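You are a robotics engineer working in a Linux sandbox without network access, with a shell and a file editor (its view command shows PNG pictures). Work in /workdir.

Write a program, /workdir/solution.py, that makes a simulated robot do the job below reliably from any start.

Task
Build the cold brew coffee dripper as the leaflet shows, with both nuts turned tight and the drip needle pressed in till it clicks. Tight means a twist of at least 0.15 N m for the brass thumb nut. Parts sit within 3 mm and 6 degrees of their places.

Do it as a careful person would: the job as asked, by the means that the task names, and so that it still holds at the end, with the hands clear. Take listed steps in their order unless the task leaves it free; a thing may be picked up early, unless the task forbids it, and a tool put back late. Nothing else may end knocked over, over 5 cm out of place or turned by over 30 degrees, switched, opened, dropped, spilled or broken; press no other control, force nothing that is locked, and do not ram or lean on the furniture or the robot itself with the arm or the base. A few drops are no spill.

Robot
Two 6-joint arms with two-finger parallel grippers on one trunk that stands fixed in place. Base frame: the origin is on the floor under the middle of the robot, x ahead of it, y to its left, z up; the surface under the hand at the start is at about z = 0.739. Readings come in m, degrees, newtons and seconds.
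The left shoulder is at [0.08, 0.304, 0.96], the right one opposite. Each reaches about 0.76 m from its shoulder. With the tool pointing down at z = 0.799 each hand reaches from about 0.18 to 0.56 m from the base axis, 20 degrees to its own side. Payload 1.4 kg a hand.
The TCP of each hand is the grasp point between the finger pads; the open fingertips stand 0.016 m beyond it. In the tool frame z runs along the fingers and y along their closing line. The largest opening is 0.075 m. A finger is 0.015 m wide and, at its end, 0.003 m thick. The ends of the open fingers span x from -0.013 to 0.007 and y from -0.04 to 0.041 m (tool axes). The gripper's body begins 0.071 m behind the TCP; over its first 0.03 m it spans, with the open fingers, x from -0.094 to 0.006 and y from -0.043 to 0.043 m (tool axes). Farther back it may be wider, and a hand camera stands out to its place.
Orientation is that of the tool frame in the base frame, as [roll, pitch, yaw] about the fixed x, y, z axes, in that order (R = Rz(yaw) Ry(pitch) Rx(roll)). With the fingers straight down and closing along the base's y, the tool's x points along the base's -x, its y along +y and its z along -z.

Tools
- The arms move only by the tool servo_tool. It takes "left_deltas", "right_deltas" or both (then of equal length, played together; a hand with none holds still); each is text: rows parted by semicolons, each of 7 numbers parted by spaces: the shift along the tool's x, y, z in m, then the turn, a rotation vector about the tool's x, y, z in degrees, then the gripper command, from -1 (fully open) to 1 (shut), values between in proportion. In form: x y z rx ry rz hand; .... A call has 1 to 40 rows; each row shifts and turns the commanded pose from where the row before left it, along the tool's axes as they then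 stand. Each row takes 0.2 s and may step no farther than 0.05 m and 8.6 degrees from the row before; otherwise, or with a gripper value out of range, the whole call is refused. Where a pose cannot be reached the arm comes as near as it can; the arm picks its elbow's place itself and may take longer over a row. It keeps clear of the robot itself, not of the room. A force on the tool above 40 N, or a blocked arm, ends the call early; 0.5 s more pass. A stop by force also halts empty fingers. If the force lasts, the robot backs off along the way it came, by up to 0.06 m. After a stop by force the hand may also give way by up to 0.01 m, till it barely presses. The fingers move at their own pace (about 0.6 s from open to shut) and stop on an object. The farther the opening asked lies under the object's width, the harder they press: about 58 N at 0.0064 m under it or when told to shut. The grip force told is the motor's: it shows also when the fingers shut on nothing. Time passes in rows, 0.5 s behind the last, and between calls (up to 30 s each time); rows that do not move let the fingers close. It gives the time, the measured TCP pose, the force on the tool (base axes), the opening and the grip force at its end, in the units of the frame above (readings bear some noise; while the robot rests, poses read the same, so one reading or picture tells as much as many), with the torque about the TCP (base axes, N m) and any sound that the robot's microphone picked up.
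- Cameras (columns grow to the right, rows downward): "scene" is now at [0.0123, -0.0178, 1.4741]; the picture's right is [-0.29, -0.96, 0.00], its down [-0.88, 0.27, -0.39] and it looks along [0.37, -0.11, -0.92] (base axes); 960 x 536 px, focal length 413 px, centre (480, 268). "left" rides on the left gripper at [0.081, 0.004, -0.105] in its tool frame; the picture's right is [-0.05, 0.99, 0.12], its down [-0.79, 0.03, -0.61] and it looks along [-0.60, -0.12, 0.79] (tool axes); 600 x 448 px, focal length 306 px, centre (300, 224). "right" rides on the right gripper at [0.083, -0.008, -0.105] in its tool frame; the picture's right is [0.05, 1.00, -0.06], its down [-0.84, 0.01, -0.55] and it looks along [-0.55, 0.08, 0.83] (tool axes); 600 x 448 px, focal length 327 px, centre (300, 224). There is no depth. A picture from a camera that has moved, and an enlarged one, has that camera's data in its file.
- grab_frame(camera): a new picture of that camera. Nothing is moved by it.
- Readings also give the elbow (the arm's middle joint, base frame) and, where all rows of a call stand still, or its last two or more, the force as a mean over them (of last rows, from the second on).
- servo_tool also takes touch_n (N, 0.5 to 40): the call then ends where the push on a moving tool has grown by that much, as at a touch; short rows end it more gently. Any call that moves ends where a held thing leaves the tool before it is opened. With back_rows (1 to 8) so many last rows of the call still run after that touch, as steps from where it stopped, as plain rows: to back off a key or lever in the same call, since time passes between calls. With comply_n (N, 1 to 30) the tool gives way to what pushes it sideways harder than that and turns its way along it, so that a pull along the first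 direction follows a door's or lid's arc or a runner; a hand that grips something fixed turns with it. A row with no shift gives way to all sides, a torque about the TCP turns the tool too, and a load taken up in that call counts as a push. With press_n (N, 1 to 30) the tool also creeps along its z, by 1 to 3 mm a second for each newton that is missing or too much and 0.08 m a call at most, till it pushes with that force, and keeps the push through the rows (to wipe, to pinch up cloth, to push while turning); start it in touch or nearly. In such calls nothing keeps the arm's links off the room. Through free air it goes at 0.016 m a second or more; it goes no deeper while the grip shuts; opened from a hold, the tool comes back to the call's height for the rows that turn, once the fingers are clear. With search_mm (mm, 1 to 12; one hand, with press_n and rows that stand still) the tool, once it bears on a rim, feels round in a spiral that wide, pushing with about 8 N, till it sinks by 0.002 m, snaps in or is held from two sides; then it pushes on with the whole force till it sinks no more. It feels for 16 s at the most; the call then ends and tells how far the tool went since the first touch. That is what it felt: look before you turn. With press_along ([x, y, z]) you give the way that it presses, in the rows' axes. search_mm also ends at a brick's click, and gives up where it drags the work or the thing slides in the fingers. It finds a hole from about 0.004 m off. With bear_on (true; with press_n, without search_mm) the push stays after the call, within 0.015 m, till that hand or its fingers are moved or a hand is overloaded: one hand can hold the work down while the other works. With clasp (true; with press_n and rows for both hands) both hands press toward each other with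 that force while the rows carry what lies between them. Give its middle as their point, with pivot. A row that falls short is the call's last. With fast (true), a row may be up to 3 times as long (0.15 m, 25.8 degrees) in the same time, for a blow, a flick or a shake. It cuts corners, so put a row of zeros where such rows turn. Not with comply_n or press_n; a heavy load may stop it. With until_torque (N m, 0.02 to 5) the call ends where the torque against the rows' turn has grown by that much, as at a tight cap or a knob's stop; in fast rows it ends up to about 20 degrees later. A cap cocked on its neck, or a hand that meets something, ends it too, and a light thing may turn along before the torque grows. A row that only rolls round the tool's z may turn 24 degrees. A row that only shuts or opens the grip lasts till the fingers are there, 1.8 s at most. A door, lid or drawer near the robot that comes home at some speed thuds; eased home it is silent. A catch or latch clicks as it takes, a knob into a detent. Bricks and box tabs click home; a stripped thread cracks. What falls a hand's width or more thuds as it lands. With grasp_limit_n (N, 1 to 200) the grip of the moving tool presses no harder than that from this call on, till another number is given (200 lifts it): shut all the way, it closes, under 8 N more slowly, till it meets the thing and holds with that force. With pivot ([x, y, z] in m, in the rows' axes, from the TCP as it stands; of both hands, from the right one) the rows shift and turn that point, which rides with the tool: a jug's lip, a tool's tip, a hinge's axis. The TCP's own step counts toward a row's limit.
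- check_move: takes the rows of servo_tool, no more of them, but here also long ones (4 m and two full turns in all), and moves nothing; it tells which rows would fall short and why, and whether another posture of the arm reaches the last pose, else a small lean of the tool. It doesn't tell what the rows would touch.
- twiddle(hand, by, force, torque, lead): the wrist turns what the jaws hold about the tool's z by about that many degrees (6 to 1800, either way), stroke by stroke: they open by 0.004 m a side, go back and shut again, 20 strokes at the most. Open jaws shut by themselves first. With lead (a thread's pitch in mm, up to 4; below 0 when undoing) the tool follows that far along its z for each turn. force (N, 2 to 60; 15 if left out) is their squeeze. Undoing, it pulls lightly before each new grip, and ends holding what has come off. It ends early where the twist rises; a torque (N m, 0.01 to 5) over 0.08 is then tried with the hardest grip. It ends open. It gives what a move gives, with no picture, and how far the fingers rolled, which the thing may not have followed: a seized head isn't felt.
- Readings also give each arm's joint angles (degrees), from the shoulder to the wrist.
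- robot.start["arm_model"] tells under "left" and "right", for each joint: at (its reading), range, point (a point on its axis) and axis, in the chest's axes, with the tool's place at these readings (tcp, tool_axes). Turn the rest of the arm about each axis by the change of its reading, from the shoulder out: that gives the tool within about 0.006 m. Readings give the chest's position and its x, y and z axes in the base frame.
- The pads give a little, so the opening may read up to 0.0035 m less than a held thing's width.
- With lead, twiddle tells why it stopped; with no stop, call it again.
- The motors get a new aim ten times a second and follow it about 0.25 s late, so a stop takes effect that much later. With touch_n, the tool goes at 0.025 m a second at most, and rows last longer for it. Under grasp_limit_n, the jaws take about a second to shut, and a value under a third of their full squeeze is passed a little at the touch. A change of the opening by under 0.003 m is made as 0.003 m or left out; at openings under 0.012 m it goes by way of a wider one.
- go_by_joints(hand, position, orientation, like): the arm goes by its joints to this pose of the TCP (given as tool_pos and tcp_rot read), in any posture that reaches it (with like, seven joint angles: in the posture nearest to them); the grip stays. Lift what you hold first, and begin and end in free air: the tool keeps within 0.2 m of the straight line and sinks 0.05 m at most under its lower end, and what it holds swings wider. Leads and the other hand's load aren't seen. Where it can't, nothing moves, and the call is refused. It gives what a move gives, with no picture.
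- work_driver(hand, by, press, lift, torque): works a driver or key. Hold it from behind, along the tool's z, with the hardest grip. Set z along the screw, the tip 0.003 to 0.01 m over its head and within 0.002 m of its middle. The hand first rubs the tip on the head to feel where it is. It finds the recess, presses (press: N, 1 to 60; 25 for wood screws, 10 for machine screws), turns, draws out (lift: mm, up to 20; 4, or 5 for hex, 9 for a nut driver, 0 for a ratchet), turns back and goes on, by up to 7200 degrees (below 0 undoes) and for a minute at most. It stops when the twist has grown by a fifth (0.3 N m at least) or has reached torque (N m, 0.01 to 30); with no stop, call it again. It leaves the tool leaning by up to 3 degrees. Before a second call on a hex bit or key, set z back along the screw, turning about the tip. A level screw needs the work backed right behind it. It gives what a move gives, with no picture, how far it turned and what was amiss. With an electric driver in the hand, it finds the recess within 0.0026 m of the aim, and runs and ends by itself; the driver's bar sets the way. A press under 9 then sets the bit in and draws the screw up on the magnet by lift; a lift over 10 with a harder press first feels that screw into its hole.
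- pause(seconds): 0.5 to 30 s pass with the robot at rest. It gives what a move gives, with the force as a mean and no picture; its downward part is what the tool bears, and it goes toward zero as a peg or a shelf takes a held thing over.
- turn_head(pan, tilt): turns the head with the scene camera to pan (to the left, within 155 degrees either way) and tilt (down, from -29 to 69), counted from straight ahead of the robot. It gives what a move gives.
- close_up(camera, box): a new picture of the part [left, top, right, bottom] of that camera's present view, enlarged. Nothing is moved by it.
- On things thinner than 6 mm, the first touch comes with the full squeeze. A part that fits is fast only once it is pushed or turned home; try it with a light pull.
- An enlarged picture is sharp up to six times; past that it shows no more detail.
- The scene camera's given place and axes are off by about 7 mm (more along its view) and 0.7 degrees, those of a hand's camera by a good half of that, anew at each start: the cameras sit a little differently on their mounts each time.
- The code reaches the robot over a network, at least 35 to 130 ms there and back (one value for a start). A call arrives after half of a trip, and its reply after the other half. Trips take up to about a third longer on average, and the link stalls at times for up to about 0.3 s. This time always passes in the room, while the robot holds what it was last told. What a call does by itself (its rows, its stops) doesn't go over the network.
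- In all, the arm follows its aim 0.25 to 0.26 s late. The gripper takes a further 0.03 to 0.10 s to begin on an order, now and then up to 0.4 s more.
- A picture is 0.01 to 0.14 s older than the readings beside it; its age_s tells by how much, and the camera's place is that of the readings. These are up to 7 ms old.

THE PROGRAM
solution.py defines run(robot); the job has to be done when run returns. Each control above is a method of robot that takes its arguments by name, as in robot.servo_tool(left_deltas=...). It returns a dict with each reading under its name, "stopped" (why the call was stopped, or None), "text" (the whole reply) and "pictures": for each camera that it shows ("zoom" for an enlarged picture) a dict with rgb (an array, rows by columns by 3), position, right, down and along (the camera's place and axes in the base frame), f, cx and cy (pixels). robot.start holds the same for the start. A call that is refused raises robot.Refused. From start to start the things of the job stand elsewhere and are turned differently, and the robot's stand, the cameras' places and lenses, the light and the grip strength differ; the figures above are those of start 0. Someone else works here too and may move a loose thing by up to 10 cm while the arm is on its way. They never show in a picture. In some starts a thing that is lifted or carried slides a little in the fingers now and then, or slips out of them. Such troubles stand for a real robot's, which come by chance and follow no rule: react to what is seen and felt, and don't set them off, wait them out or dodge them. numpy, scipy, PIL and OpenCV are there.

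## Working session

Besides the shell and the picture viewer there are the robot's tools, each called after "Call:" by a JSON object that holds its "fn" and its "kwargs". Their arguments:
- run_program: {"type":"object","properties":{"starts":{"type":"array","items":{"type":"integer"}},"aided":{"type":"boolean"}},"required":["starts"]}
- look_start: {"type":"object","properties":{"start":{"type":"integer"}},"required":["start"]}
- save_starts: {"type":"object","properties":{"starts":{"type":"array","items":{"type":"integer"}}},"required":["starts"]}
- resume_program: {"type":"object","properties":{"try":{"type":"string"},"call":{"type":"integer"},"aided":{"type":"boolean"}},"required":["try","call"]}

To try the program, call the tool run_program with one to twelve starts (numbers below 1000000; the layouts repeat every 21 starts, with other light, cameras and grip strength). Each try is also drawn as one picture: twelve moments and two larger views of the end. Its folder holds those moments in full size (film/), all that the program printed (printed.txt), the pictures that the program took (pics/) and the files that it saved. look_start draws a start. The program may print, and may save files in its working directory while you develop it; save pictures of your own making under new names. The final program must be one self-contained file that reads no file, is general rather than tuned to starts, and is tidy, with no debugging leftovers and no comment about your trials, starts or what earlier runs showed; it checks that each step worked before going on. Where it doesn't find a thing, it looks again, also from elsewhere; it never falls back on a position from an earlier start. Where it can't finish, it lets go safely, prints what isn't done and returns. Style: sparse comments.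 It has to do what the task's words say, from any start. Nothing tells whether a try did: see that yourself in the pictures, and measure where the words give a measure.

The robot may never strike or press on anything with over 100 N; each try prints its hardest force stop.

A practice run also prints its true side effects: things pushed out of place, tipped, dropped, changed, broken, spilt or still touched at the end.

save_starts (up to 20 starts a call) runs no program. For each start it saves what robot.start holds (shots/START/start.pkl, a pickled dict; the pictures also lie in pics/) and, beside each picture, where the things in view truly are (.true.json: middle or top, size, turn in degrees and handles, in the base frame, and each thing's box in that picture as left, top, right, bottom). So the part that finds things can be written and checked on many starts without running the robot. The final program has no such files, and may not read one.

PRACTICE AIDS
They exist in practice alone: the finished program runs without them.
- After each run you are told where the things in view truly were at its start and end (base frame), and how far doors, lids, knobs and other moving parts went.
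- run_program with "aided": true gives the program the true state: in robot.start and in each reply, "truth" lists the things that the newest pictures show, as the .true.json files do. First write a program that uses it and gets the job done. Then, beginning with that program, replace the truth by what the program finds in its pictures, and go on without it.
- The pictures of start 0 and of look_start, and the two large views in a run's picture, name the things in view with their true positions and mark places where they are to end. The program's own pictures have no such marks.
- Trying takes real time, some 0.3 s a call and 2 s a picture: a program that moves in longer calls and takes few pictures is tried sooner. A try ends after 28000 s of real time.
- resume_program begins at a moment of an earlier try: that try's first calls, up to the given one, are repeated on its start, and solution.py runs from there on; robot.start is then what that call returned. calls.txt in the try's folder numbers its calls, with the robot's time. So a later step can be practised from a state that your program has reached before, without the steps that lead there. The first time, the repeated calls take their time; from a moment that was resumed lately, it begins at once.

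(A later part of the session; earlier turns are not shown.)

```bash
cd /workdir && cat src/f_find.py src/g_plan.py
```

```text
from e_world import *


# ---------------------------------------------------------------- finding things

WORK_AREA = np.array([(0.16, -0.85), (0.86, 0.85)])
SYMMETRY = {'base': np.pi, 'shelf': np.pi, 'rack': np.pi, 'rest': np.pi, 'long': np.pi / 2, 'short': np.pi / 2,
            'leaflet': 2 * np.pi}
# Brightness, redness and blueness, as logarithms, and how far they stray.
WALNUT = ((4.13, 0.36, -0.42), (0.33, 0.07, 0.14))
BRASS = ((4.5, 0.33, -0.88), (0.33, 0.1, 0.25))
PINE = ((4.75, 0.2, -0.31), (0.4, 0.07, 0.11))
HUES = {
    'base': ((4.23, 0.0, 0.01), (0.25, 0.06, 0.08)), 'dish': ((3.75, 0.03, -0.02), (0.45, 0.09, 0.1)),
    'cup': ((4.3, 0.28, -0.39), (0.6, 0.08, 0.14)), 'beaker': ((4.97, 0.03, -0.2), (0.22, 0.055, 0.08)),
    'funnel': ((4.95, 0.04, -0.06), (0.5, 0.06, 0.08)), 'filter': ((4.88, 0.04, -0.05), (0.28, 0.06, 0.08)),
    'amber': ((4.53, 0.44, -0.64), (0.26, 0.12, 0.33)), 'flask': ((4.75, -0.1, 0.01), (0.24, 0.1, 0.12)),
    'shelf': ((4.36, 0.31, -0.32), (0.22, 0.07, 0.11)), 'lid': ((4.38, 0.32, -0.29), (0.26, 0.07, 0.11)),
    'leaflet': ((5.2, 0.05, -0.08), (0.35, 0.06, 0.08)),
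    'long': WALNUT, 'short': WALNUT, 'nut': BRASS, 'needle': BRASS, 'rack': PINE, 'rest': PINE,
}
TABLE_HUE, TABLE_STRAY = (5.07, 0.155, -0.27), (0.25, 0.03, 0.05)
# The share of the table's departure from its usual colour that is due to light and camera.
CAST = (0.7, 0.55, 0.35)
# Where parts are stored, and how high their foot is over the table there.
STORED = {'long': ('rack', 5 * MM), 'short': ('rack', 18 * MM), 'needle': ('rack', 4 * MM), 'shelf': ('rest', 15.3 * MM)}
SEARCH_ORDER = ('base', 'leaflet', 'shelf', 'long', 'short', 'rack', 'rest', 'needle', 'lid', 'dish', 'cup', 'funnel',
                'amber', 'flask', 'filter', 'nut', 'beaker')
CLARITY = {'beaker': 0.75, 'amber': 0.8, 'flask': 0.8}
LEAST_MARK = {'beaker': 0.85, 'flask': 0.88, 'amber': 0.9, 'rest': 0.7, 'rack': 0.85, 'leaflet': 0.9}


def grid_over(area, step):
    x, y = np.meshgrid(*[np.arange(a, b + step / 2, step) for a, b in np.transpose(area)])
    return np.c_[x.ravel(), y.ravel(), np.zeros(x.size)]


def around(p, reach):
    return np.array([p[:2] - reach, p[:2] + reach])


def evenly(rows, count):
    return rows[np.linspace(0, len(rows) - 1, min(count, len(rows))).astype(int)]


def turns(stance, period, step):
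    return [frame(R=rz(a)) @ stance for a in np.linspace(0, period, int(np.ceil(period / step)), endpoint=False)]


class Finder:
    """Searches one picture for things on the table."""

    def __init__(self, world, picture):
        self.world, self.picture, self.maps, self.lenient = world, picture, {}, False
        if world.table_edges is None:
            self.find_table()
        ground = self.table_hues()
        self.bare = self.density(picture.hues - ground, (0, 0, 0), TABLE_STRAY)
        glare = np.clip((ground[..., :1] - 5.25) / 0.15, 0, 1) * np.float32((0, 1, 1))
        self.hues = picture.hues - np.float32(CAST) * (1 - glare) * (ground - np.float32(TABLE_HUE))

    def find_table(self):
        """Its sides and far edge are the straight lines across which the picture darkens most."""
        back, found = inv(self.world.camera(self.picture)), []
        for yaw in np.arange(-14, 14.1, 0.5) * DEG:
            total, edges = 0.0, []
            for turn, stretch in ((np.pi / 2, (-0.7, -0.3)), (-np.pi / 2, (0.3, 0.7)), (0, (-0.5, 0.5))):
                out, far = heading(yaw + turn), np.arange(0.35 if turn else 0.65, 1.1, 0.004)
                P = far[:, None, None] * out + np.linspace(*stretch, 40)[:, None] * np.cross(UP, out) + UP * self.world.table
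                light = self.lookup(self.picture.hues, apply(back, P))[..., 0]
                drop = np.clip(light[:-3] - light[3:], -0.6, 0.6).mean(1)
                total += drop.max()
                edges.append((*out[:2], -far[np.argmax(drop) + 1]))
            found.append((total, edges))
        self.world.table_edges = np.array(max(found)[1])

    def table_hues(self):
        """The table's own colour, which changes smoothly over the picture."""
        world, picture = self.world, self.picture
        hues = cv2.resize(picture.hues, (96, 48), interpolation=cv2.INTER_AREA)
        u, v = np.meshgrid(np.arange(96) + 0.5, np.arange(48) + 0.5)
        rays, C = picture.ray(np.c_[u.ravel() / 96, v.ravel() / 48] * picture.size), world.camera(picture)
        P = rays * ((world.table - C[2, 3]) / np.minimum(rays @ C[2, :3], -1e-3))[:, None]
        spots = apply(C, P)
        free = (world.inside_table(spots) > 0.015) & (spots[:, 0] > 0.2) & unhidden(P, world.blockers(picture))
        free = free.reshape(48, 96) | (free.sum() < 30)
        middle = smooth = np.median(hues[free], 0)
        for wide in (2.0, 1.0, 0.6):
            weight = free * np.exp(-0.5 * np.sum(((hues - smooth) / TABLE_STRAY / wide) ** 2, 2))
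            blurred = cv2.GaussianBlur(np.dstack([(hues - middle) * weight[..., None], weight]), (0, 0), 6)
            smooth = middle + blurred[..., :3] / (blurred[..., 3:] + 1e-4)
        return cv2.resize(smooth.astype(np.float32), picture.hues.shape[1::-1])

    def lookup(self, image, P):
        cell = (self.picture.project(P) / 2 + 0.5).astype(np.int32)
        return image[np.clip(cell[..., 1], 0, image.shape[0] - 1), np.clip(cell[..., 0], 0, image.shape[1] - 1)]

    @staticmethod
    def density(hues, hue, stray):
        off = cv2.transform(hues, np.c_[np.eye(3), -np.array(hue)] / np.array(stray)[:, None])
        return np.exp(cv2.transform(off * off, np.full((1, 3), -0.5)))

    def likeness(self, kind):
        if kind not in self.maps:
            own = self.density(self.hues, *HUES[kind])
            self.maps[kind] = own / (own + 3 * self.bare + 0.03)
        return self.maps[kind]

    def uncovered(self, thing):
        """Where in the picture no other known thing and no arm lies."""
        world, picture = self.world, self.picture
        back, free = inv(world.camera(picture)), np.ones(picture.hues.shape[:2], np.uint8)
        for other in world.known([thing]):
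            for piece in other.shape.pieces if other.kind != STORED.get(thing.kind, '-')[0] else ():
                corners = apply(back @ other.place(), piece.corners)
                if corners[:, 2].min() > 0.02:
                    hull = cv2.convexHull((picture.project(corners) / 2).round().astype(np.int32))
                    cv2.polylines(cv2.fillConvexPoly(free, hull, 0), [hull], True, 0, 2)
        for ball in moved_balls(back, np.vstack([arm.balls() for arm in world.arms.values()])):
            if ball[2] > 2.5 * ball[3]:
                cv2.circle(free, (picture.project(ball[:3]) / 2).astype(int).tolist(), int(0.6 * picture.f * ball[3] / ball[2]), 0, -1)
        return free.astype(bool)

    def candidates(self, thing, stances, area, step):
        """Poses at which colours and edges roughly agree with the thing, the best first."""
        world, picture, shape = self.world, self.picture, thing.shape
        C = world.camera(picture)
        back, size = inv(C), scaled(world.size_of(thing.kind))
        likeness = (self.likeness(thing.kind) - 0.25 * (HUES[thing.kind] is not PINE)) * self.free
        spots = grid_over(area, step) + UP * world.table
        spots = spots[world.inside_table(spots) > -0.01]
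        probes = evenly(shape.middle + 0.85 * (shape.skin - shape.middle), 24)
        seen = apply(back, spots).astype(np.float32)
        rows = []
        for s, stance in enumerate(stances):
            offsets = (apply(stance @ size, probes) @ back[:3, :3].T).astype(np.float32)
            k = np.flatnonzero(picture.shows(seen + back[:3, :3] @ stance[:3, 3]))
            k = k[self.lookup(likeness, seen[k, None] + offsets[2::4]).mean(1) > 0]
            tint = self.lookup(likeness, seen[k, None] + offsets).mean(1)
            rows.append(np.c_[k, np.full(len(k), s), tint][tint > 0.02])
        rows = np.vstack(rows)
        rows = rows[np.argsort(-rows[:, 2])[:12000]]
        k, s = rows[:, :2].astype(int).T
        cells = np.unique(np.c_[s, np.round(spots[k, :2] / 0.12)], axis=0, return_inverse=True)[1].ravel()
        scores = 0.3 * rows[:, 2]
        for cell in np.unique(cells):
            members = np.flatnonzero(cells == cell)
            stance, at = stances[s[members[0]]] @ size, seen[k[members]]
            eye = apply(np.linalg.inv(shifted(stance, spots[k[members]].mean(0))), C[:3, 3])
            edges = evenly(shape.edges(eye), 170)
            edges = edges[~shape.hides(edges[:, :3], eye)]
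            offsets = apply(stance, edges[:, :3]) @ back[:3, :3].T
            P = at.mean(0) + offsets
            along = picture.project(P + 1e-4 * edges[:, 3:] @ (back @ stance)[:3, :3].T) - picture.project(P)
            level = int(np.clip(np.round(np.log2(0.6 * step * picture.f / at[0, 2])), 0, 4))
            P = at[:, None] + offsets.astype(np.float32)
            strength = picture.strength(picture.project(P), along[:, ::-1] * (1, -1), level) - 0.2
            scores[members] += np.sum(strength * picture.shows(P) * self.lookup(self.free, P), 1) / max(len(edges), 1)
        middles = spots[k] + np.array([apply(T @ size, shape.middle) for T in stances])[s]
        while len(scores) and scores.max() > 0:
            best = np.argmax(scores)
            yield shifted(stances[s[best]], spots[k[best]])
            scores[np.linalg.norm(middles - middles[best], axis=1) < max(2.5 * step, min(0.6 * shape.radius, 0.018))] = -1

    def upright(self, kind, stored=False):
        stance = frame(UP * STORED[kind][1] * self.world.size_of(STORED[kind][0])) if stored else frame()
        if kind == 'leaflet':
            return [frame(R=rz(a)) for a in np.arange(-30, 31, 3) * DEG]
        return turns(stance, SYMMETRY[kind], 7 * MM / (SHAPES[kind].radius + 0.015)) if kind in SYMMETRY else [stance]

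    def rate(self, thing, T, sigma):
        """Lays the thing there and fits it. Its mark counts edges and colour where nothing else explains them."""
        world = self.world
        thing.lay(T, sigma)
        fit = world.fit([self.picture], [thing])
        A = fit.model(fit.x)[0, 0]
        support = np.concatenate([[]] + [t.support[self.lookup(self.free, apply(A, t.edges[:, :3]))] for t in fit.traces])
        P = apply(A, thing.shape.middle + 0.9 * (evenly(thing.shape.skin, 150) - thing.shape.middle))
        shown = self.picture.shows(P) & self.lookup(self.free, P)
        tint = 0.6 if HUES[thing.kind] is PINE else self.lookup(self.likeness(thing.kind), P[shown]).sum() / (shown.sum() + 1)
        fit.marks = support.sum() / (len(support) + 1e-9), shown.mean(), tint  # DEV
        mark = support.sum() / (len(support) + 6) + 0.5 * min(tint, 0.7) - 0.6 * max(0, 0.45 - shown.mean())
        return mark, fit, T, sigma

    def find(self, thing, stances, area=WORK_AREA, step=4 * MM):
        """Lays the thing where the picture shows it best, or has it lost."""
        sigma = spread(0.6 * step / MM, 0.1, 2 * (thing.kind == 'needle'), 4 * (len(stances) > 1))
        thing.local, self.free = None, self.uncovered(thing)
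        rated, least = [(0.0, None, None, None)], LEAST_MARK.get(thing.kind, 1.0) - 0.12 * self.lenient
        for k, T in zip(range(10 if self.lenient else 4), self.candidates(thing, stances, area, step)):
            rated.append(self.rate(thing, T, sigma))
            if thing.kind == 'shelf':
                mark, *tilted = self.rate(thing, T, sigma + spread(2, 3, 6, 0))
                rated.append((mark - 0.04, *tilted))
            if k and max(r[0] for r in rated) > least + 0.1:
                break
        mark, fit, T, sigma = max(rated, key=lambda r: r[0])
        note('find', thing.kind, *['%.2f (%.2f %.2f %.2f) %s' % (m, *f.marks, (P[:2, 3] * 1000).round()) for m, f, P, _ in rated[1:]])  # DEV
        thing.marks = (mark, *fit.marks) if fit else (0, 0, 0, 0)  # DEV
        if mark < least:
            thing.local = None
            return False
        thing.lay(T, sigma)
        if thing.kind in FITTINGS:
            T = self.world.camera(self.picture) @ fit.model(fit.x)[0, 0]
            thing.lay(frame((*T[:2, 3], self.world.table), rz(yaw_of(T))), spread(2, 0, 0, 1))
        else:
            self.world.accept(fit)
        return True

    def find_leaflet(self):
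        return self.find(self.world.one('leaflet'), self.upright('leaflet'), step=10 * MM)

    def find_base(self):
        """The base also tells the size of all parts."""
        world, base = self.world, self.world.one('base')
        return self.find(base, self.upright('base'), step=8 * MM) and world.accept(world.fit([self.picture], [base])) is None

    def find_rack(self):
        world, rack = self.world, self.world.one('rack')
        posts = [t for t in world.all('long', 'short') if t.local is not None and t.position[2] > world.table + 2 * MM]
        if len(posts) < 2:
            return False
        spots = np.array([t.position for t in posts]) * (1, 1, 0)
        way = np.linalg.svd(spots - spots.mean(0))[2][0]
        stances = [frame(R=rz(np.arctan2(way[1], way[0]) + a * DEG)) for a in (-1, 1)]
        return self.find(rack, stances, around(spots.mean(0), 0.05))

    def find_rest(self):
        shelves = [t for t in self.world.all('shelf') if t.local is not None and t.position[2] > self.world.table + 5 * MM]
        if not shelves:
            return False
        area = around(np.mean([t.position for t in shelves], 0), 0.09)
        return self.find(self.world.one('rest'), self.upright('rest'), area)

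    def find_upright(self, thing):
        kind, rack = thing.kind, self.world.one('rack')
        if kind in ('base', *FITTINGS):
            return getattr(self, 'find_' + kind)()
        if kind == 'needle':
            return rack.local is not None and self.find(thing, self.upright(kind, True), around(rack.position, 0.12), 2 * MM)
        if kind == 'shelf' and self.lenient:
            askew = [frame(UP * 0.011, rx(a * DEG)) for a in (-18, 0, 18)]
            return self.find(thing, [T for stance in askew for T in turns(stance, np.pi, 5 * DEG)], step=6 * MM)
        return any(self.find(thing, self.upright(kind, stored)) for stored in dict.fromkeys([kind in STORED, False]))

    def find_lost(self, lenient):
        self.lenient = lenient
        for thing in sorted(self.world.things, key=lambda t: SEARCH_ORDER.index(t.kind)):
            if thing.local is None:
                self.find_upright(thing)
from f_find import *


# ---------------------------------------------------------------- planning

# Width of each part where it is held, and the heights over its foot that suit the fingertips, in mm.
GRIPS = {'cup': (60, (15, 23)), 'beaker': (52, (55, 72)), 'funnel': (56, (10, 15)), 'long': (22, (100, 120)),
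         'shelf': (13.5, (2.5,)), 'amber': (54, (36, 52)), 'filter': (12, (39, 43)), 'dish': (56, (7, 11)),
         'short': (22, (42, 58)), 'nut': (24.4, (3.5, 6)), 'flask': (60, (42, 62)), 'needle': (12.6, (82,)),
         'lid': (60, (7, 10)), 'base': (31.5, (18.5,))}
WALL_PINCH = {'shelf': 29.25, 'base': 46.25}
# The leaflet's steps, in mm: the part, its place along the base, the height of its foot over the base's foot, how far
# over that it first passes another part, where the snug fit begins, and the earlier steps whose parts take it.
Step = namedtuple('Step', 'kind x z entry snug on')
STEPS = [Step(*row) for row in (
    ('cup', 0, 12, 14, 14, ()), ('beaker', 0, 16, 28, 28, (0,)), ('funnel', 0, 93, 8, 8, (1,)),
    ('long', -SPAN, 13, 13, 13, ()), ('long', SPAN, 13, 13, 13, ()), ('shelf', 0, 145, 23, 23, (3, 4)),
    ('amber', 0, 127, 28, 28, (5,)), ('filter', 0, 131, 59, 30, (6,)), ('dish', 0, 184, 6, 6, (6,)),
    ('short', -SPAN, 155, 13, 13, (3,)), ('short', SPAN, 155, 13, 13, (4,)), ('shelf', 0, 225, 20, 20, (9, 10)),
    ('nut', -SPAN, 235, 10, 10, (9,)), ('nut', SPAN, 235, 10, 10, (10,)), ('flask', 0, 213, 22, 22, (11,)),
    ('needle', 0, 215, 75, 14, (14,)), ('lid', 0, 284, 31, 31, (14,)))]


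def styles(kind, size):
    """Ways to hold a part, as tool poses in its frame, and what each costs."""
    found = []
    for lean in np.array([0, 8, 16, 24, 31, 37, 43, 48, 53, 58, 64, 70]) * DEG:
        tips = frame(R=tool_axes(0, lean)) @ frame((np.interp(lean, (0, 40 * DEG), (2.5 * MM, -2 * MM)), 0, -0.016))
        for k, height in enumerate(GRIPS[kind][1]):
            cost = ((lean - 10 * DEG) / (45 * DEG)) ** 2 + 0.3 * k
            if kind in WALL_PINCH:
                found += [(frame(R=rz(a * DEG)) @ shifted(tips, np.array([0, side * WALL_PINCH[kind], height]) * MM * size),
                           cost + abs(a) / 40) for side in (-1, 1) for a in ((-14, 0, 14) if kind == 'shelf' else (0,))]
            else:
                found.append((raised(tips, height * MM * size), cost))
    return [np.array(column) for column in zip(*found)]


class Room:
    """What an arm can run into, as things stand now or at the poses given for them."""

    def __init__(self, world, arm, but=(), poses=None, alone=False):
        self.world, self.arm = world, arm
        poses = {t: t.pose() for t in world.known() if not t.held} | (poses or {})
        self.items = [(t.shape, T, world.size_of(t.kind)) for t, T in poses.items() if t not in but and T is not None]
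        self.items.append((TRUNK, np.eye(4), 1.0))
        for other in () if alone else set(world.arms.values()) - {arm}:
            balls = other.balls()[FINGER_BALLS - 12:] + (0, 0, 0, 0.02)
            self.items.append((Shape(Balls(np.vstack([balls, (*other.pose()[:3, 3], 0.06)]))), np.eye(4), 1.0))

    def only(self, thing, T):
        room = copy(self)
        room.items = [(thing.shape, T, self.world.size_of(thing.kind))]
        return room

    def gaps(self, balls, far=0.04):
        """Distance from each ball to the nearest thing."""
        flat = balls.reshape(-1, 4)
        P, r = flat[:, :3], flat[:, 3]
        nearest = np.full(len(P), far)
        low, high = P.min(0, initial=9) - 0.05 - far, P.max(0, initial=-9) + 0.05 + far
        for shape, T, size in self.items:
            middle, half = apply(T, shape.middle * size), np.abs(T[:3, :3]) @ (shape.high - shape.middle) * size
            if np.all(middle + half > low) and np.all(middle - half < high):
                k = np.flatnonzero(P[:, 2] - r - nearest < middle[2] + half[2])
                k = k[np.max(np.abs(P[k] - middle) - half, 1) < r[k] + nearest[k]]
                if len(k):
                    nearest[k] = np.minimum(nearest[k], shape.distance(apply(inv(T), P[k]) / size) * size - r[k])
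        return nearest.reshape(balls.shape[:-1])

    def clearance(self, q, gap, load=np.zeros((0, 4))):
        """The least room round the arm in each posture; the fingers may come nearer the table than the rest."""
        balls = self.arm.balls(q, gap, load)
        over_table = balls[..., 2] - balls[..., 3] - self.world.table
        over_table[..., :FINGER_BALLS] *= 6
        room = np.minimum(self.gaps(balls), over_table)
        room[..., FINGER_BALLS:] -= 3 * MM
        room[..., -LINK_BALLS:] -= 5 * MM
        return room.min(-1)

    def passable(self, path, gap, load, margin, ends):
        """Whether the joint path keeps the margin, which shrinks toward ends that lie closer to things."""
        q = self.arm.subdivide(path, 0.012, 4 * DEG)
        at = self.arm.tool(q)[:, :3, 3]
        for end, clearance in ends:
            way = np.linalg.norm(at - self.arm.tool(end)[:3, 3], axis=1) + 0.05 * np.abs(q - end).max(1)
            margin = np.minimum(margin, clearance - 1.5 * MM + 0.15 * way)
        return bool(np.all(self.clearance(q, gap, load) > margin))

    def route(self, start, goal, gap, load):
        """Postures that lead from start to goal, or None."""
        arm, rng = self.arm, self.world.rng
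        ends = [(q, float(self.clearance(q, gap, load))) for q in (start, goal)]
        for margin, count in ((0.025, 60), (0.015, 150), (0.007, 300)):
            def free(*path):
                return self.passable(path, gap, load, margin, ends)

            if free(start, goal):
                return [start, goal]
            share = np.clip(rng.uniform(-0.4, 1.4, (6 * count, 1)), 0, 1)
            T = arm.tool(start + share * (goal - start))
            out = unit((T[:, :3, 3] - shoulder(arm.name)) * (1, 1, 0))
            bold = rng.uniform(0.1, 1, (len(T), 1))
            shift = UP * rng.uniform(0, 0.25, (len(T), 1)) - out * rng.uniform(0, 0.15, (len(T), 1)) + rng.normal(0, 0.04, (len(T), 3))
            via = arm.posture(shifted(T, bold * shift))
            via[:, 3] = np.minimum(via[:, 3], JOINT_HIGH[3] - 9 * DEG)
            via = via[arm.leeway(via) > 2 * DEG]
            via = via[self.clearance(via, gap, load) > margin][:count]
            via = sorted(via, key=lambda q: arm.way(start, q) + arm.way(q, goal))
            firsts, lasts = [], []
            for q in via:
                first, last = free(start, q), free(q, goal)
                if first and last:
                    return [start, q, goal]
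                firsts, lasts = firsts + [q] * first, lasts + [q] * last
                for a, b in [(q, b) for b in lasts[-4:] if first] + [(a, q) for a in firsts[-4:] if last]:
                    if free(a, b):
                        return [start, a, b, goal]
        return None


# The tool's pose at the part, the part's pose, the open hand's pose clear of it, the opening and the lift that frees it.
Grasp = namedtuple('Grasp', 'arm tool part clear opening rise')


class Grasps:
    """For each way to hold a thing, the best side from which an arm takes or leaves it at one pose."""

    def __init__(self, room, thing, T, rise, taking, holds=None):
        arm, size, kind = room.arm, room.world.size_of(thing.kind), thing.kind
        holds, cost = styles(kind, size) if holds is None else (holds, np.zeros(len(holds)))
        width = GRIPS[kind][0] * MM * size
        opening = min(OPEN, width + (0.016 if taking else 0.008))
        if kind in SYMMETRY:
            sides = np.arange(0, 6.2, SYMMETRY[kind])
        elif 25 * DEG < tilt_of(T) < 155 * DEG:
            sides = np.arctan2(T[2, 1], T[2, 0]) + np.array([0, np.pi])
        else:
            sides = bearing(arm.name, T[:3, 3]) - yaw_of(T) + np.arange(0, 6.2, 15 * DEG)
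        parts = T @ frame(R=rz(sides))
        tools = parts @ holds[:, None]
        total = np.repeat(cost[:, None], len(sides), 1)
        total[np.abs(tools[..., 2, 1]) > 0.55] = np.inf
        itself = room.only(thing, T)

        def toll(poses, gap, live, loaded=False):
            """What it costs to be there, for the worst of the poses."""
            tolls = np.where(live, 0.0, np.inf)
            for pose in poses:
                q = arm.posture(pose)
                leeway = arm.leeway(q)
                tolls[leeway < 2 * DEG] = np.inf
                k = np.isfinite(tolls)
                clear = room.clearance(q[k], gap)
                if not loaded:
                    clear = np.minimum(clear, 6 * itself.gaps(arm.balls(q[k], gap), 0.006).min(-1, initial=1))
                tight = np.where(clear > 1 * MM, 4 * np.exp(-np.abs(clear) / 0.005), np.inf) + 3 * np.exp(-leeway[k] / (5 * DEG))
                tolls[k] = np.maximum(tolls[k], tight + (q[k, 4] / 1.1) ** 2 + (q[k, 5] / 2.5) ** 2)
            return tolls

        total += toll([tools], opening, np.isfinite(total))
        total += 0.5 * toll([raised(tools, rise), raised(tools, rise / 2)], width, np.isfinite(total), True)
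        tips = tools[..., :3, 3] + 0.016 * tools[..., :3, 2]
        over = (apply(T, thing.shape.corners * size)[:, 2].max() - tips[..., 2:]) + max(0.022, 0.6 * rise * (kind == 'filter'))
        back = -tools[..., :3, 2]
        beside = (thing.shape.radius * size + 0.03) / (np.linalg.norm(back[..., :2], axis=-1, keepdims=True) + 1e-6)
        ways = np.array([back * np.minimum(over / np.maximum(back[..., 2:], 0.1), beside), UP * over])
        tolls = np.array([toll([shifted(tools, way * t) for t in (1, 0.6, 0.3)], opening, np.isfinite(total)) for way in ways])
        total += 0.5 * tolls.min(0)
        self.cost = total.min(1)
        self.best = [Grasp(arm, tools[k, s], parts[s], shifted(tools[k, s], ways[np.argmin(tolls[:, k, s]), k, s]), opening, rise)
                     for k, s in enumerate(total.argmin(1))]
```

```bash
cd /workdir && cat src/h_arm.py src/i_sight.py src/j_build.py
```

```text
from g_plan import *


# ---------------------------------------------------------------- moving

class Setback(Exception):
    """A step didn't go as planned and has to be begun again."""


class Dropped(Setback):
    pass


TIPS = np.array([0, 0, 0.016])


class Arm(Limb):
    """Moves by true poses, which it turns into the poses that have to be commanded."""

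    FRICTION = np.array([0.05, 0.3, 0.12, 0.45, 0.45, 0.48]) * DEG

    def connect(self, call):
        self.call, self.opening, self.load = call, OPEN, None
        self.command = self.read
        self.relax()

    def relax(self):
        """Takes the place where the arm has got to as the place where it is meant to be."""
        self.meant, self.sense, self.trim = self.q, np.zeros(6), np.zeros(6)

    @property
    def aim(self):
        """The true posture that the present command stands for."""
        return self.meant + self.error(self.levers_at(self.meant), self.belief.x)

    @property
    def parked(self):
        a = SIDE[self.name] * 65 * DEG
        return inverse(self.name, frame(shoulder(self.name) + 0.25 * heading(a) + UP * 0.05, tool_axes(a, 0)))

    def send(self, commands, **options):
        reply = None
        for k in range(0, len(commands), 40):
            rows = []
            for T in commands[k:k + 40]:
                D, self.command = inv(self.command) @ T, T
                row = (*D[:3, 3], *rotvec(D[:3, :3]) / DEG, 1 - 2 * self.opening / OPEN)
                rows.append(' '.join(f'{value:.6f}' for value in row))
            reply = self.call('servo_tool', **{self.name + '_deltas': '; '.join(rows)}, **options)
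            if reply['stopped']:
                self.command = self.read
                self.relax()
                if self.load and 'left the tool' in reply['stopped']:
                    raise Dropped(f'the {self.load.kind} slipped out of the fingers')
                if not {'touch_n', 'until_torque'} & set(options):
                    raise Setback(reply['stopped'])
                break
        return reply

    def follow(self, postures, **options):
        """Goes through these true postures, one in each row, with each joint's command ahead by its friction."""
        commands, last = [], self.command
        for q in map(self.angles_to_read, postures):
            self.sense, self.meant = np.clip(self.sense + (q - self.meant) / (0.25 * DEG), -1, 1), q
            T = forward(self.name, np.clip(q + self.sense * self.FRICTION + self.trim, JOINT_LOW, JOINT_HIGH))
            count = 1 + int(np.max(np.divide(gap_between(last, T), (0.048, 8.3 * DEG))))
            commands += [blend(last, T, (k + 1) / count) for k in range(count)]
            last = T
        return self.send(commands, **options)

    def travel(self, path):
        postures = []
        for a, b in zip(path, path[1:]):
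            stretch = self.subdivide(np.array([a, b]), 0.032 if self.load else 0.042, 7.5 * DEG)
            postures += [(2 * a + stretch[1]) / 3, *(stretch[1:-1]), (stretch[-2] + 2 * b) / 3, b]
        self.trim = np.zeros(6)
        self.follow(postures + postures[-1:])

    def straight(self, start, *poses, step):
        """Postures from pose to pose, at most `step` apart."""
        way = []
        for A, B in zip((start,) + poses, poses):
            count = 1 + int(np.max(np.divide(gap_between(A, B), (step, 6 * DEG))))
            way += [blend(A, B, (k + 1) / count) for k in range(count)]
        return list(self.posture(np.array(way)))

    def line(self, *poses, step=0.012, **options):
        postures = self.straight(self.tool(self.aim), *poses, step=step)
        return self.follow(postures + postures[-1:], **options)

    def stroke(self, T, run_up=0.007 * UP):
        """Comes to T with every joint from one side. What that misses by repeats, and is allowed for from then on."""
        start = self.posture(shifted(T, run_up)) + np.array([0.35, 0, 0, 0, -0.7, 0.7]) * DEG
        postures = self.straight(self.tool(self.aim), self.tool(start), step=0.01)
        self.follow(postures + list(start + np.outer((0, 0.35, 0.65, 0.87, 1, 1), self.posture(T) - start)))

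    def learn(self):
        self.trim = np.clip(self.trim + 0.8 * (self.meant - self.q), -1.5 * DEG, 1.5 * DEG)

    def settle(self, T, within, run_up=0.007 * UP):
        for k in range(4):
            self.stroke(T, run_up)
            miss = apply(self.pose(), TIPS) - apply(T, TIPS)
            note('   settle', miss / MM, gap_between(T, self.pose())[1] / DEG, self.trim / DEG)  # DEV
            if norm(miss) < within * (1 + k / 3):
                return
            self.learn()

    def jaws(self, opening):
        self.opening = opening
        self.send([self.command])
        return self.gap
from h_arm import *


# ---------------------------------------------------------------- looking

class Observer:
    """Keeps the world's belief in step with what the cameras show."""

    def __init__(self, robot):
        self.robot, self.world = robot, World(robot.start, Arm)
        self.arms = list(self.world.arms.values())
        self.views = {name: Picture(data, name) for name, data in robot.start['pictures'].items()}
        self.heard = ''
        for arm in self.arms:
            arm.connect(self.call)

    def call(self, tool, **arguments):
        reply = getattr(self.robot, tool)(**arguments)
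        if 'left_tool_pos' in reply:
            self.heard += reply['text']
            for arm in self.arms:
                arm.take_readings(reply)
        return reply

    def whole(self, camera):
        self.raw = self.call('grab_frame', camera=camera)['pictures'][camera]
        self.views[camera] = Picture(self.raw, camera)
        return self.views[camera]

    def close_up(self, camera, points):
        """An enlarged picture of these points."""
        view, arm = self.views[camera], self.world.arms.get(camera)
        P = apply(inv(arm.pose() @ arm.mount if arm else self.world.camera(view)), points)
        uv = np.clip(view.project(P), 0, view.size)
        half = view.size / 2 * np.clip(np.max((np.ptp(uv, axis=0) + 30) / view.size), 0.4 if arm else 0.2, 1)
        if half[0] > 0.42 * view.size[0]:
            return self.whole(camera)
        middle = np.clip((uv.min(0) + uv.max(0)) / 2, half, view.size - half)
        box = [float(value) for value in (*(middle - half), *(middle + half))]
        return Picture(self.call('close_up', camera=camera, box=box)['pictures']['zoom'], camera)

    def mosaic(self):
        """The whole table, from enlarged parts of the scene camera's view."""
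        view = self.whole('scene')
        near = view.project(apply(inv(view.told), (0.16, 0, self.world.table)))[1]
        half, tiles = view.size / 6, []
        for row in (1, 2.85):
            for column in (-1.88, 0, 1.88):
                middle = np.clip((view.size[0] / 2 + column * half[0], near - row * half[1]), half, view.size - half)
                box = [float(value) for value in (*(middle - half), *(middle + half))]
                tiles.append(self.call('close_up', camera='scene', box=box)['pictures']['zoom'])
        return Picture(stitch(self.raw, tiles), 'scene')

    def pictures(self, arm, points):
        return [self.close_up(arm.name, points), self.close_up('scene', points)]

    def sight(self, pictures, things, doubted, *doubts, least=0.5):
        """Fits the things to the pictures, also allowing that the doubted one has shifted."""
        world, tried = self.world, []
        before = world.belief.P.copy()
        for k, sigma in enumerate((np.zeros(6), *doubts)):
            world.belief.P = before.copy()
            doubted.loosen(sigma)
            fit = world.fit(pictures, things)
            support, count = fit.support()
            tried.append((support * count / (count + 10) / CLARITY.get(things[0].kind, 1) - 0.03 * k, fit, world.belief.P))
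            if tried[-1][0] > 0.8 - 0.1 * k:
                break
        mark, fit, world.belief.P = max(tried, key=lambda row: row[0])
        import dev; dev.sighted(self, pictures, things, tried, fit)  # DEV
        if mark < least:
            world.belief.P = before
            return False
        world.accept(fit)
        return True

    def go(self, arm, goal, opening=None):
        """Takes the arm to a posture, round whatever is in the way."""
        gap = arm.gap if opening is None else max(arm.gap, opening)
        load = np.zeros((0, 4))
        if arm.load:
            load = with_radii(apply(inv(arm.pose()) @ arm.load.place(), evenly(arm.load.shape.skin, 90)), 1 * MM)
        path = Room(self.world, arm).route(arm.aim, goal, gap, load)
        if path is None:
            raise Setback('there is no free way for the arm')
        arm.opening = arm.opening if opening is None else opening
        arm.travel(path)

    def park(self, *arms):
        for arm in arms:
            if np.abs(arm.aim - arm.parked).max() > 0.2:
                self.go(arm, arm.parked, None if arm.load else OPEN)

    def calibrate(self, arm):
        """Learns the arm's joint errors by looking at the things from several postures."""
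        world, side = self.world, SIDE[arm.name]
        for swing, lean, turn in ((5, 0, -10), (-10, 20, -35), (-50, 5, 45)):
            a = side * swing * DEG
            T = frame(shoulder(arm.name) + 0.26 * heading(a) + UP * 0.045, tool_axes(a + side * turn * DEG, lean * DEG))
            self.go(arm, arm.posture(T))
            picture = self.whole(arm.name)
            back = inv(world.camera(picture))
            seen = [t for t in world.known() if t.kind not in (*FITTINGS, *CLARITY) and picture.shows(apply(back, t.middle), 25)]
            seen = sorted(seen, key=lambda t: -t.shape.reach / norm(apply(back, t.middle)))[:8]
            if seen:
                self.sight([picture], seen, seen[0], np.zeros(6), np.zeros(6))
            if len(world.known()) < len(world.things):
                Finder(world, picture).find_lost(False)
        self.park(arm)

    def survey(self):
        world = self.world
        for arm in self.arms:
            world.fit_fingers(self.views[arm.name])
            arm.travel([arm.aim, arm.parked])
        self.call('turn_head', pan=0, tilt=56)
        self.call('pause', seconds=0.5)
        finder = Finder(world, self.mosaic())
        finder.find_lost(False)
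        for arm in self.arms:
            self.calibrate(arm)
        finder.find_lost(True)
from i_sight import *


# ---------------------------------------------------------------- building

NUDGED, MOVED = spread(1.5, 0, 0, 1), spread(6, 0, 0, 4)
SLID, SLID_FAR = np.array([3 * MM, 0.3 * MM, 3 * MM, 0.02, 0.07, 0.02]), np.array([7 * MM, MM, 7 * MM, 0.05, 0.22, 0.05])


class Builder(Observer):
    def __init__(self, robot):
        super().__init__(robot)
        self.begin()

    def begin(self):
        self.base, self.built = self.world.one('base'), []

    def mates(self, step):
        return [self.built[k] for k in step.on] or [self.base]

    def seat(self, step):
        """Where the part of this step belongs, going by the parts that take it."""
        B, mates = self.base.pose(), self.mates(step)
        T = B @ frame(np.array([step.x, 0, step.z]) * MM * self.world.scale)
        if step.on:
            tops = [apply(t.place(), UP * t.shape.height) for t in mates]
            T[:2, 3] = np.mean(tops, 0)[:2]
            if len(mates) == 2:
                T[:3, :3] = rz(np.arctan2(*(tops[1] - tops[0])[1::-1]))
            elif step.kind == 'short':
                T[:3, :3] = rz(yaw_of(mates[0].pose()))
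        return T

    def rise(self, thing):
        return {'long': 0.024, 'needle': 0.026}.get(thing.kind, 0.016)

    def takings(self, things, poses=None):
        return [(t, Grasps(Room(self.world, arm, [t], poses, True), t, t.pose(), self.rise(t), True))
                for t in things for arm in self.arms]

    def leavings(self, thing, T, rise, taking=False):
        return [Grasps(Room(self.world, arm, [thing], alone=True), thing, T, rise, taking) for arm in self.arms]

    def spots(self, thing):
        """Free places on the table where a part can be set down, the handiest first."""
        world = self.world
        grid = grid_over([(0.26, -0.42), (0.54, 0.42)], 0.035) + UP * world.table
        room = Room(world, self.arms[0], [thing], alone=True)
        free = room.gaps(with_radii(grid + UP * 0.012, 0.0), 0.16) - thing.shape.radius
        free = np.minimum(free, world.inside_table(grid) - thing.shape.radius)
        appeal = np.minimum(free, 0.06) - 0.15 * np.linalg.norm(grid[:, :2] - (0.38, 0), axis=1) - (free < 0.012)
        while appeal.max() > -0.5:
            spot = grid[np.argmax(appeal)]
            appeal[np.linalg.norm(grid - spot, axis=1) < 0.08] = -1
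            yield from (shifted(T, spot) for T in turns(frame(), SYMMETRY.get(thing.kind, 0.1), 46 * DEG))

    def plan(self, things, step):
        """The cheapest way to bring one of the things to its seat: a thing, its two grasps and any stop on the table."""
        takings = self.takings(things)
        seats = self.leavings(things[0], self.seat(step), (step.entry * self.world.scale + 14) * MM)
        best = (np.inf,)

        def consider(leavings, extra, spot):
            nonlocal best
            for (thing, taking), leaving in zip(takings, leavings * len(things)):
                cost = taking.cost + leaving.cost + extra
                k = np.argmin(cost)
                if cost[k] < best[0]:
                    best = (cost[k], thing, taking.best[k], leaving.best[k], spot)

        consider(seats, 0, None)
        floor = min(g.cost.min() for _, g in takings) + min(g.cost.min() for g in seats) + 4
        for spot in islice(self.spots(things[0]), 12 * (step.kind not in ('long', 'needle'))):
            if best[0] <= floor + 2:
                break
            again = self.leavings(things[0], spot, 0.016, True)
            consider(again, min(np.min(a.cost + b.cost) for a, b in zip(again, seats)) + 2, spot)
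            floor += 1
        note('plan', step.kind, best[0], *([best[2].arm.name, 'lean', np.arccos(-best[3].tool[2, 2]) / DEG, 'spot', best[4] is not None and best[4][:2, 3]] if len(best) > 1 else []))  # DEV
        return best[1:]

    def pick(self, thing, grasp):
        arm, world = grasp.arm, self.world
        hold, clear = inv(thing.pose()) @ grasp.tool, inv(thing.pose()) @ grasp.clear
        self.park(*set(self.arms) - {arm})
        self.go(arm, arm.posture(grasp.clear), grasp.opening)
        thing.loosen(spread(0.5, 0, 0, 0.5 * (thing.kind in SYMMETRY)))
        if not self.sight(self.pictures(arm, thing.corners), [thing], thing, MOVED):
            thing.local = None
            raise Setback(f'the {thing.kind} is no longer where it was')
        arm.line(thing.pose() @ clear)
        arm.settle(thing.pose() @ hold, 1.4 * MM, 0.007 * unit((grasp.clear - grasp.tool)[:3, 3]))
        width = GRIPS[thing.kind][0] * MM * world.scale
        gap = arm.jaws(0)
        note(' gap', gap / MM, width / MM, (inv(thing.pose() @ hold) @ arm.pose())[:3, 3] / MM)  # DEV
        if abs(gap + 1 * MM - width) > 4 * MM:
            arm.jaws(grasp.opening)
            arm.line(thing.pose() @ clear)
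            thing.local = None
            raise Setback(f'the fingers missed the {thing.kind}')
        pinch = frame(apply(hold, (0, 0, 0.012)), np.c_[np.cross(hold[:3, 1], UP), hold[:3, 1], UP])
        thing.put(arm, inv(hold), np.array([1.2 * MM, 0.4 * MM, 1.2 * MM, 0.01, 0.02, 0.01]), pinch)
        arm.load = thing
        arm.line(raised(arm.tool(arm.aim), grasp.rise), step=0.008)

    def holding(self, grasp, T):
        """The tool pose, near the planned one, that has the held part at T or turned to an equal pose."""
        thing = grasp.arm.load
        in_hand = inv(grasp.arm.pose()) @ thing.pose()
        yaw = yaw_of(inv(T) @ grasp.tool @ in_hand)
        if thing.kind in SYMMETRY:
            yaw -= wrap(yaw, SYMMETRY[thing.kind])
        return T @ frame(R=rz(yaw)) @ inv(in_hand)

    def look_at_work(self, arm, step):
        thing, mates = arm.load, self.mates(step)
        near = [t for t in [self.base] + self.built if t.kind not in CLARITY and t not in mates]
        near = sorted(near, key=lambda t: -t.corners[:, 2].max())[:3]
        entry = raised(self.seat(step), step.snug * MM)
        pictures = self.pictures(arm, np.vstack([thing.corners, apply(entry, 1.2 * thing.shape.corners * (1, 1, -0.2)),
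                                                 apply(entry, SHAPES['lid'].corners * 1.3)]))
        seen = self.sight(pictures, mates + near, self.base, NUDGED, MOVED)
        return self.sight(pictures, [thing], thing, SLID, SLID_FAR) and seen

    def insert(self, grasp, step):
        """Lines the held part up over its seat and lowers it till it is home."""
        arm, thing, size = grasp.arm, grasp.arm.load, MM * self.world.scale

        def over(height):
            return self.holding(grasp, raised(self.seat(step), height * size))

        def offset():
            return (thing.position - self.seat(step)[:3, 3]) / size

        def line_up(aside):
            for k in range(4):
                arm.stroke(shifted(over(step.snug + 4), aside))
                self.look_at_work(arm, step)
                note('  lined up', offset(), gap_between(over(0), arm.pose())[1] / DEG)  # DEV
                if max(norm(offset()[:2] - aside[:2] / MM), gap_between(over(0), arm.pose())[1] / (0.7 * DEG)) < 1 + k / 4:
                    return
                arm.learn()

        self.look_at_work(arm, step)
        arm.line(over(max(offset()[2], step.entry + 8)))
        for attempt in range(8):
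            aside = 1.3 * MM * (attempt > 1) * heading(2.4 * attempt)
            line_up(aside)
            arm.line(shifted(over(step.snug + 2), aside), shifted(over(step.snug - 6.5), aside), step=0.0016)
            note('  entered', offset(), arm.force)  # DEV
            if offset()[2] < step.snug - 2.5:
                arm.line(over(-5), step=0.0025)
                note('  down', offset(), arm.force)  # DEV
                self.look_at_work(arm, step)
                note('  home', offset())  # DEV
                if offset()[2] < 2:
                    return
        raise Setback(f"the {thing.kind} doesn't go into its place")

    def release(self, grasp, parent):
        """Lets go of the held part where it is, and draws the hand back."""
        arm, thing = grasp.arm, grasp.arm.load
        T = frame(thing.position, rz(yaw_of(thing.pose())))
        if parent is not None:
            local = inv(self.base.pose()) @ frame(parent[:3, 3], T[:3, :3])
            thing.put(self.base, frame(local[:3, 3] / self.world.scale, local[:3, :3]), spread(0.4, 0.4, 0.2, 1))
        else:
            thing.lay(frame((*T[:2, 3], self.world.table), T[:3, :3]), spread(1.5, 0, 0, 1))
        arm.load = None
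        arm.relax()
        arm.follow([arm.aim])
        arm.jaws(grasp.opening)
        arm.line(shifted(arm.tool(arm.aim), (grasp.clear - grasp.tool)[:3, 3]))

    def set_down(self, grasp, spot):
        arm, thing = grasp.arm, grasp.arm.load
        self.sight(self.pictures(arm, thing.corners), [thing], thing, SLID, SLID_FAR)
        arm.line(self.holding(grasp, raised(spot, 0.008)), self.holding(grasp, raised(spot, -0.002)), step=0.004)
        self.release(grasp, None)

    def swing(self, arm, nut, hold, T):
        """The widest stretch of turns about the upright through which the arm can hold the nut at T in this way."""
        angles = bearing(arm.name, T[:3, 3]) + np.arange(-120, 121, 5) * DEG
        tools = frame(T[:3, 3]) @ frame(R=rz(angles)) @ hold
        room, free = Room(self.world, arm, [nut], alone=True), True
        for rise in (-2 * MM, 20 * MM):
            q = arm.posture(raised(tools, rise))
            free &= (arm.leeway(q) > 2 * DEG) & (room.clearance(q, 2 * nut.shape.radius + 0.012) > 1 * MM)
        runs = np.split(angles, np.flatnonzero(~free))
        return max(runs, key=len)[1:][::-1]

    def fit_part(self, step):
        things = [t for t in self.world.all(step.kind) if t not in self.built and t.local is not None]
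        plan = self.plan(things, step)
        if not plan:
            raise Setback(f'the {step.kind} is out of reach')
        thing, taking, leaving, spot = plan
        arm = taking.arm
        self.pick(thing, taking)
        self.go(arm, arm.posture(raised(leaving.tool, leaving.rise)))
        if spot is not None:
            return self.set_down(leaving, spot)
        self.insert(leaving, step)
        self.release(leaving, self.seat(step))
        self.base.loosen(spread(0.3, 0, 0, 0.2))
        pictures = self.pictures(arm, np.vstack([t.corners for t in [thing] + self.mates(step)]))
        self.sight(pictures, self.mates(step), self.base, NUDGED)
        self.sight(pictures, [thing], thing, spread(2, 3, 3, 2))
        note('  seated', (thing.position - self.seat(step)[:3, 3]) / MM, tilt_of(thing.pose()) / DEG)  # DEV
        self.built.append(thing)

    def build(self):
        while len(self.built) < len(STEPS):
            import dev; dev.checkpoint(self)  # DEV
            self.fit_part(STEPS[len(self.built)])
```

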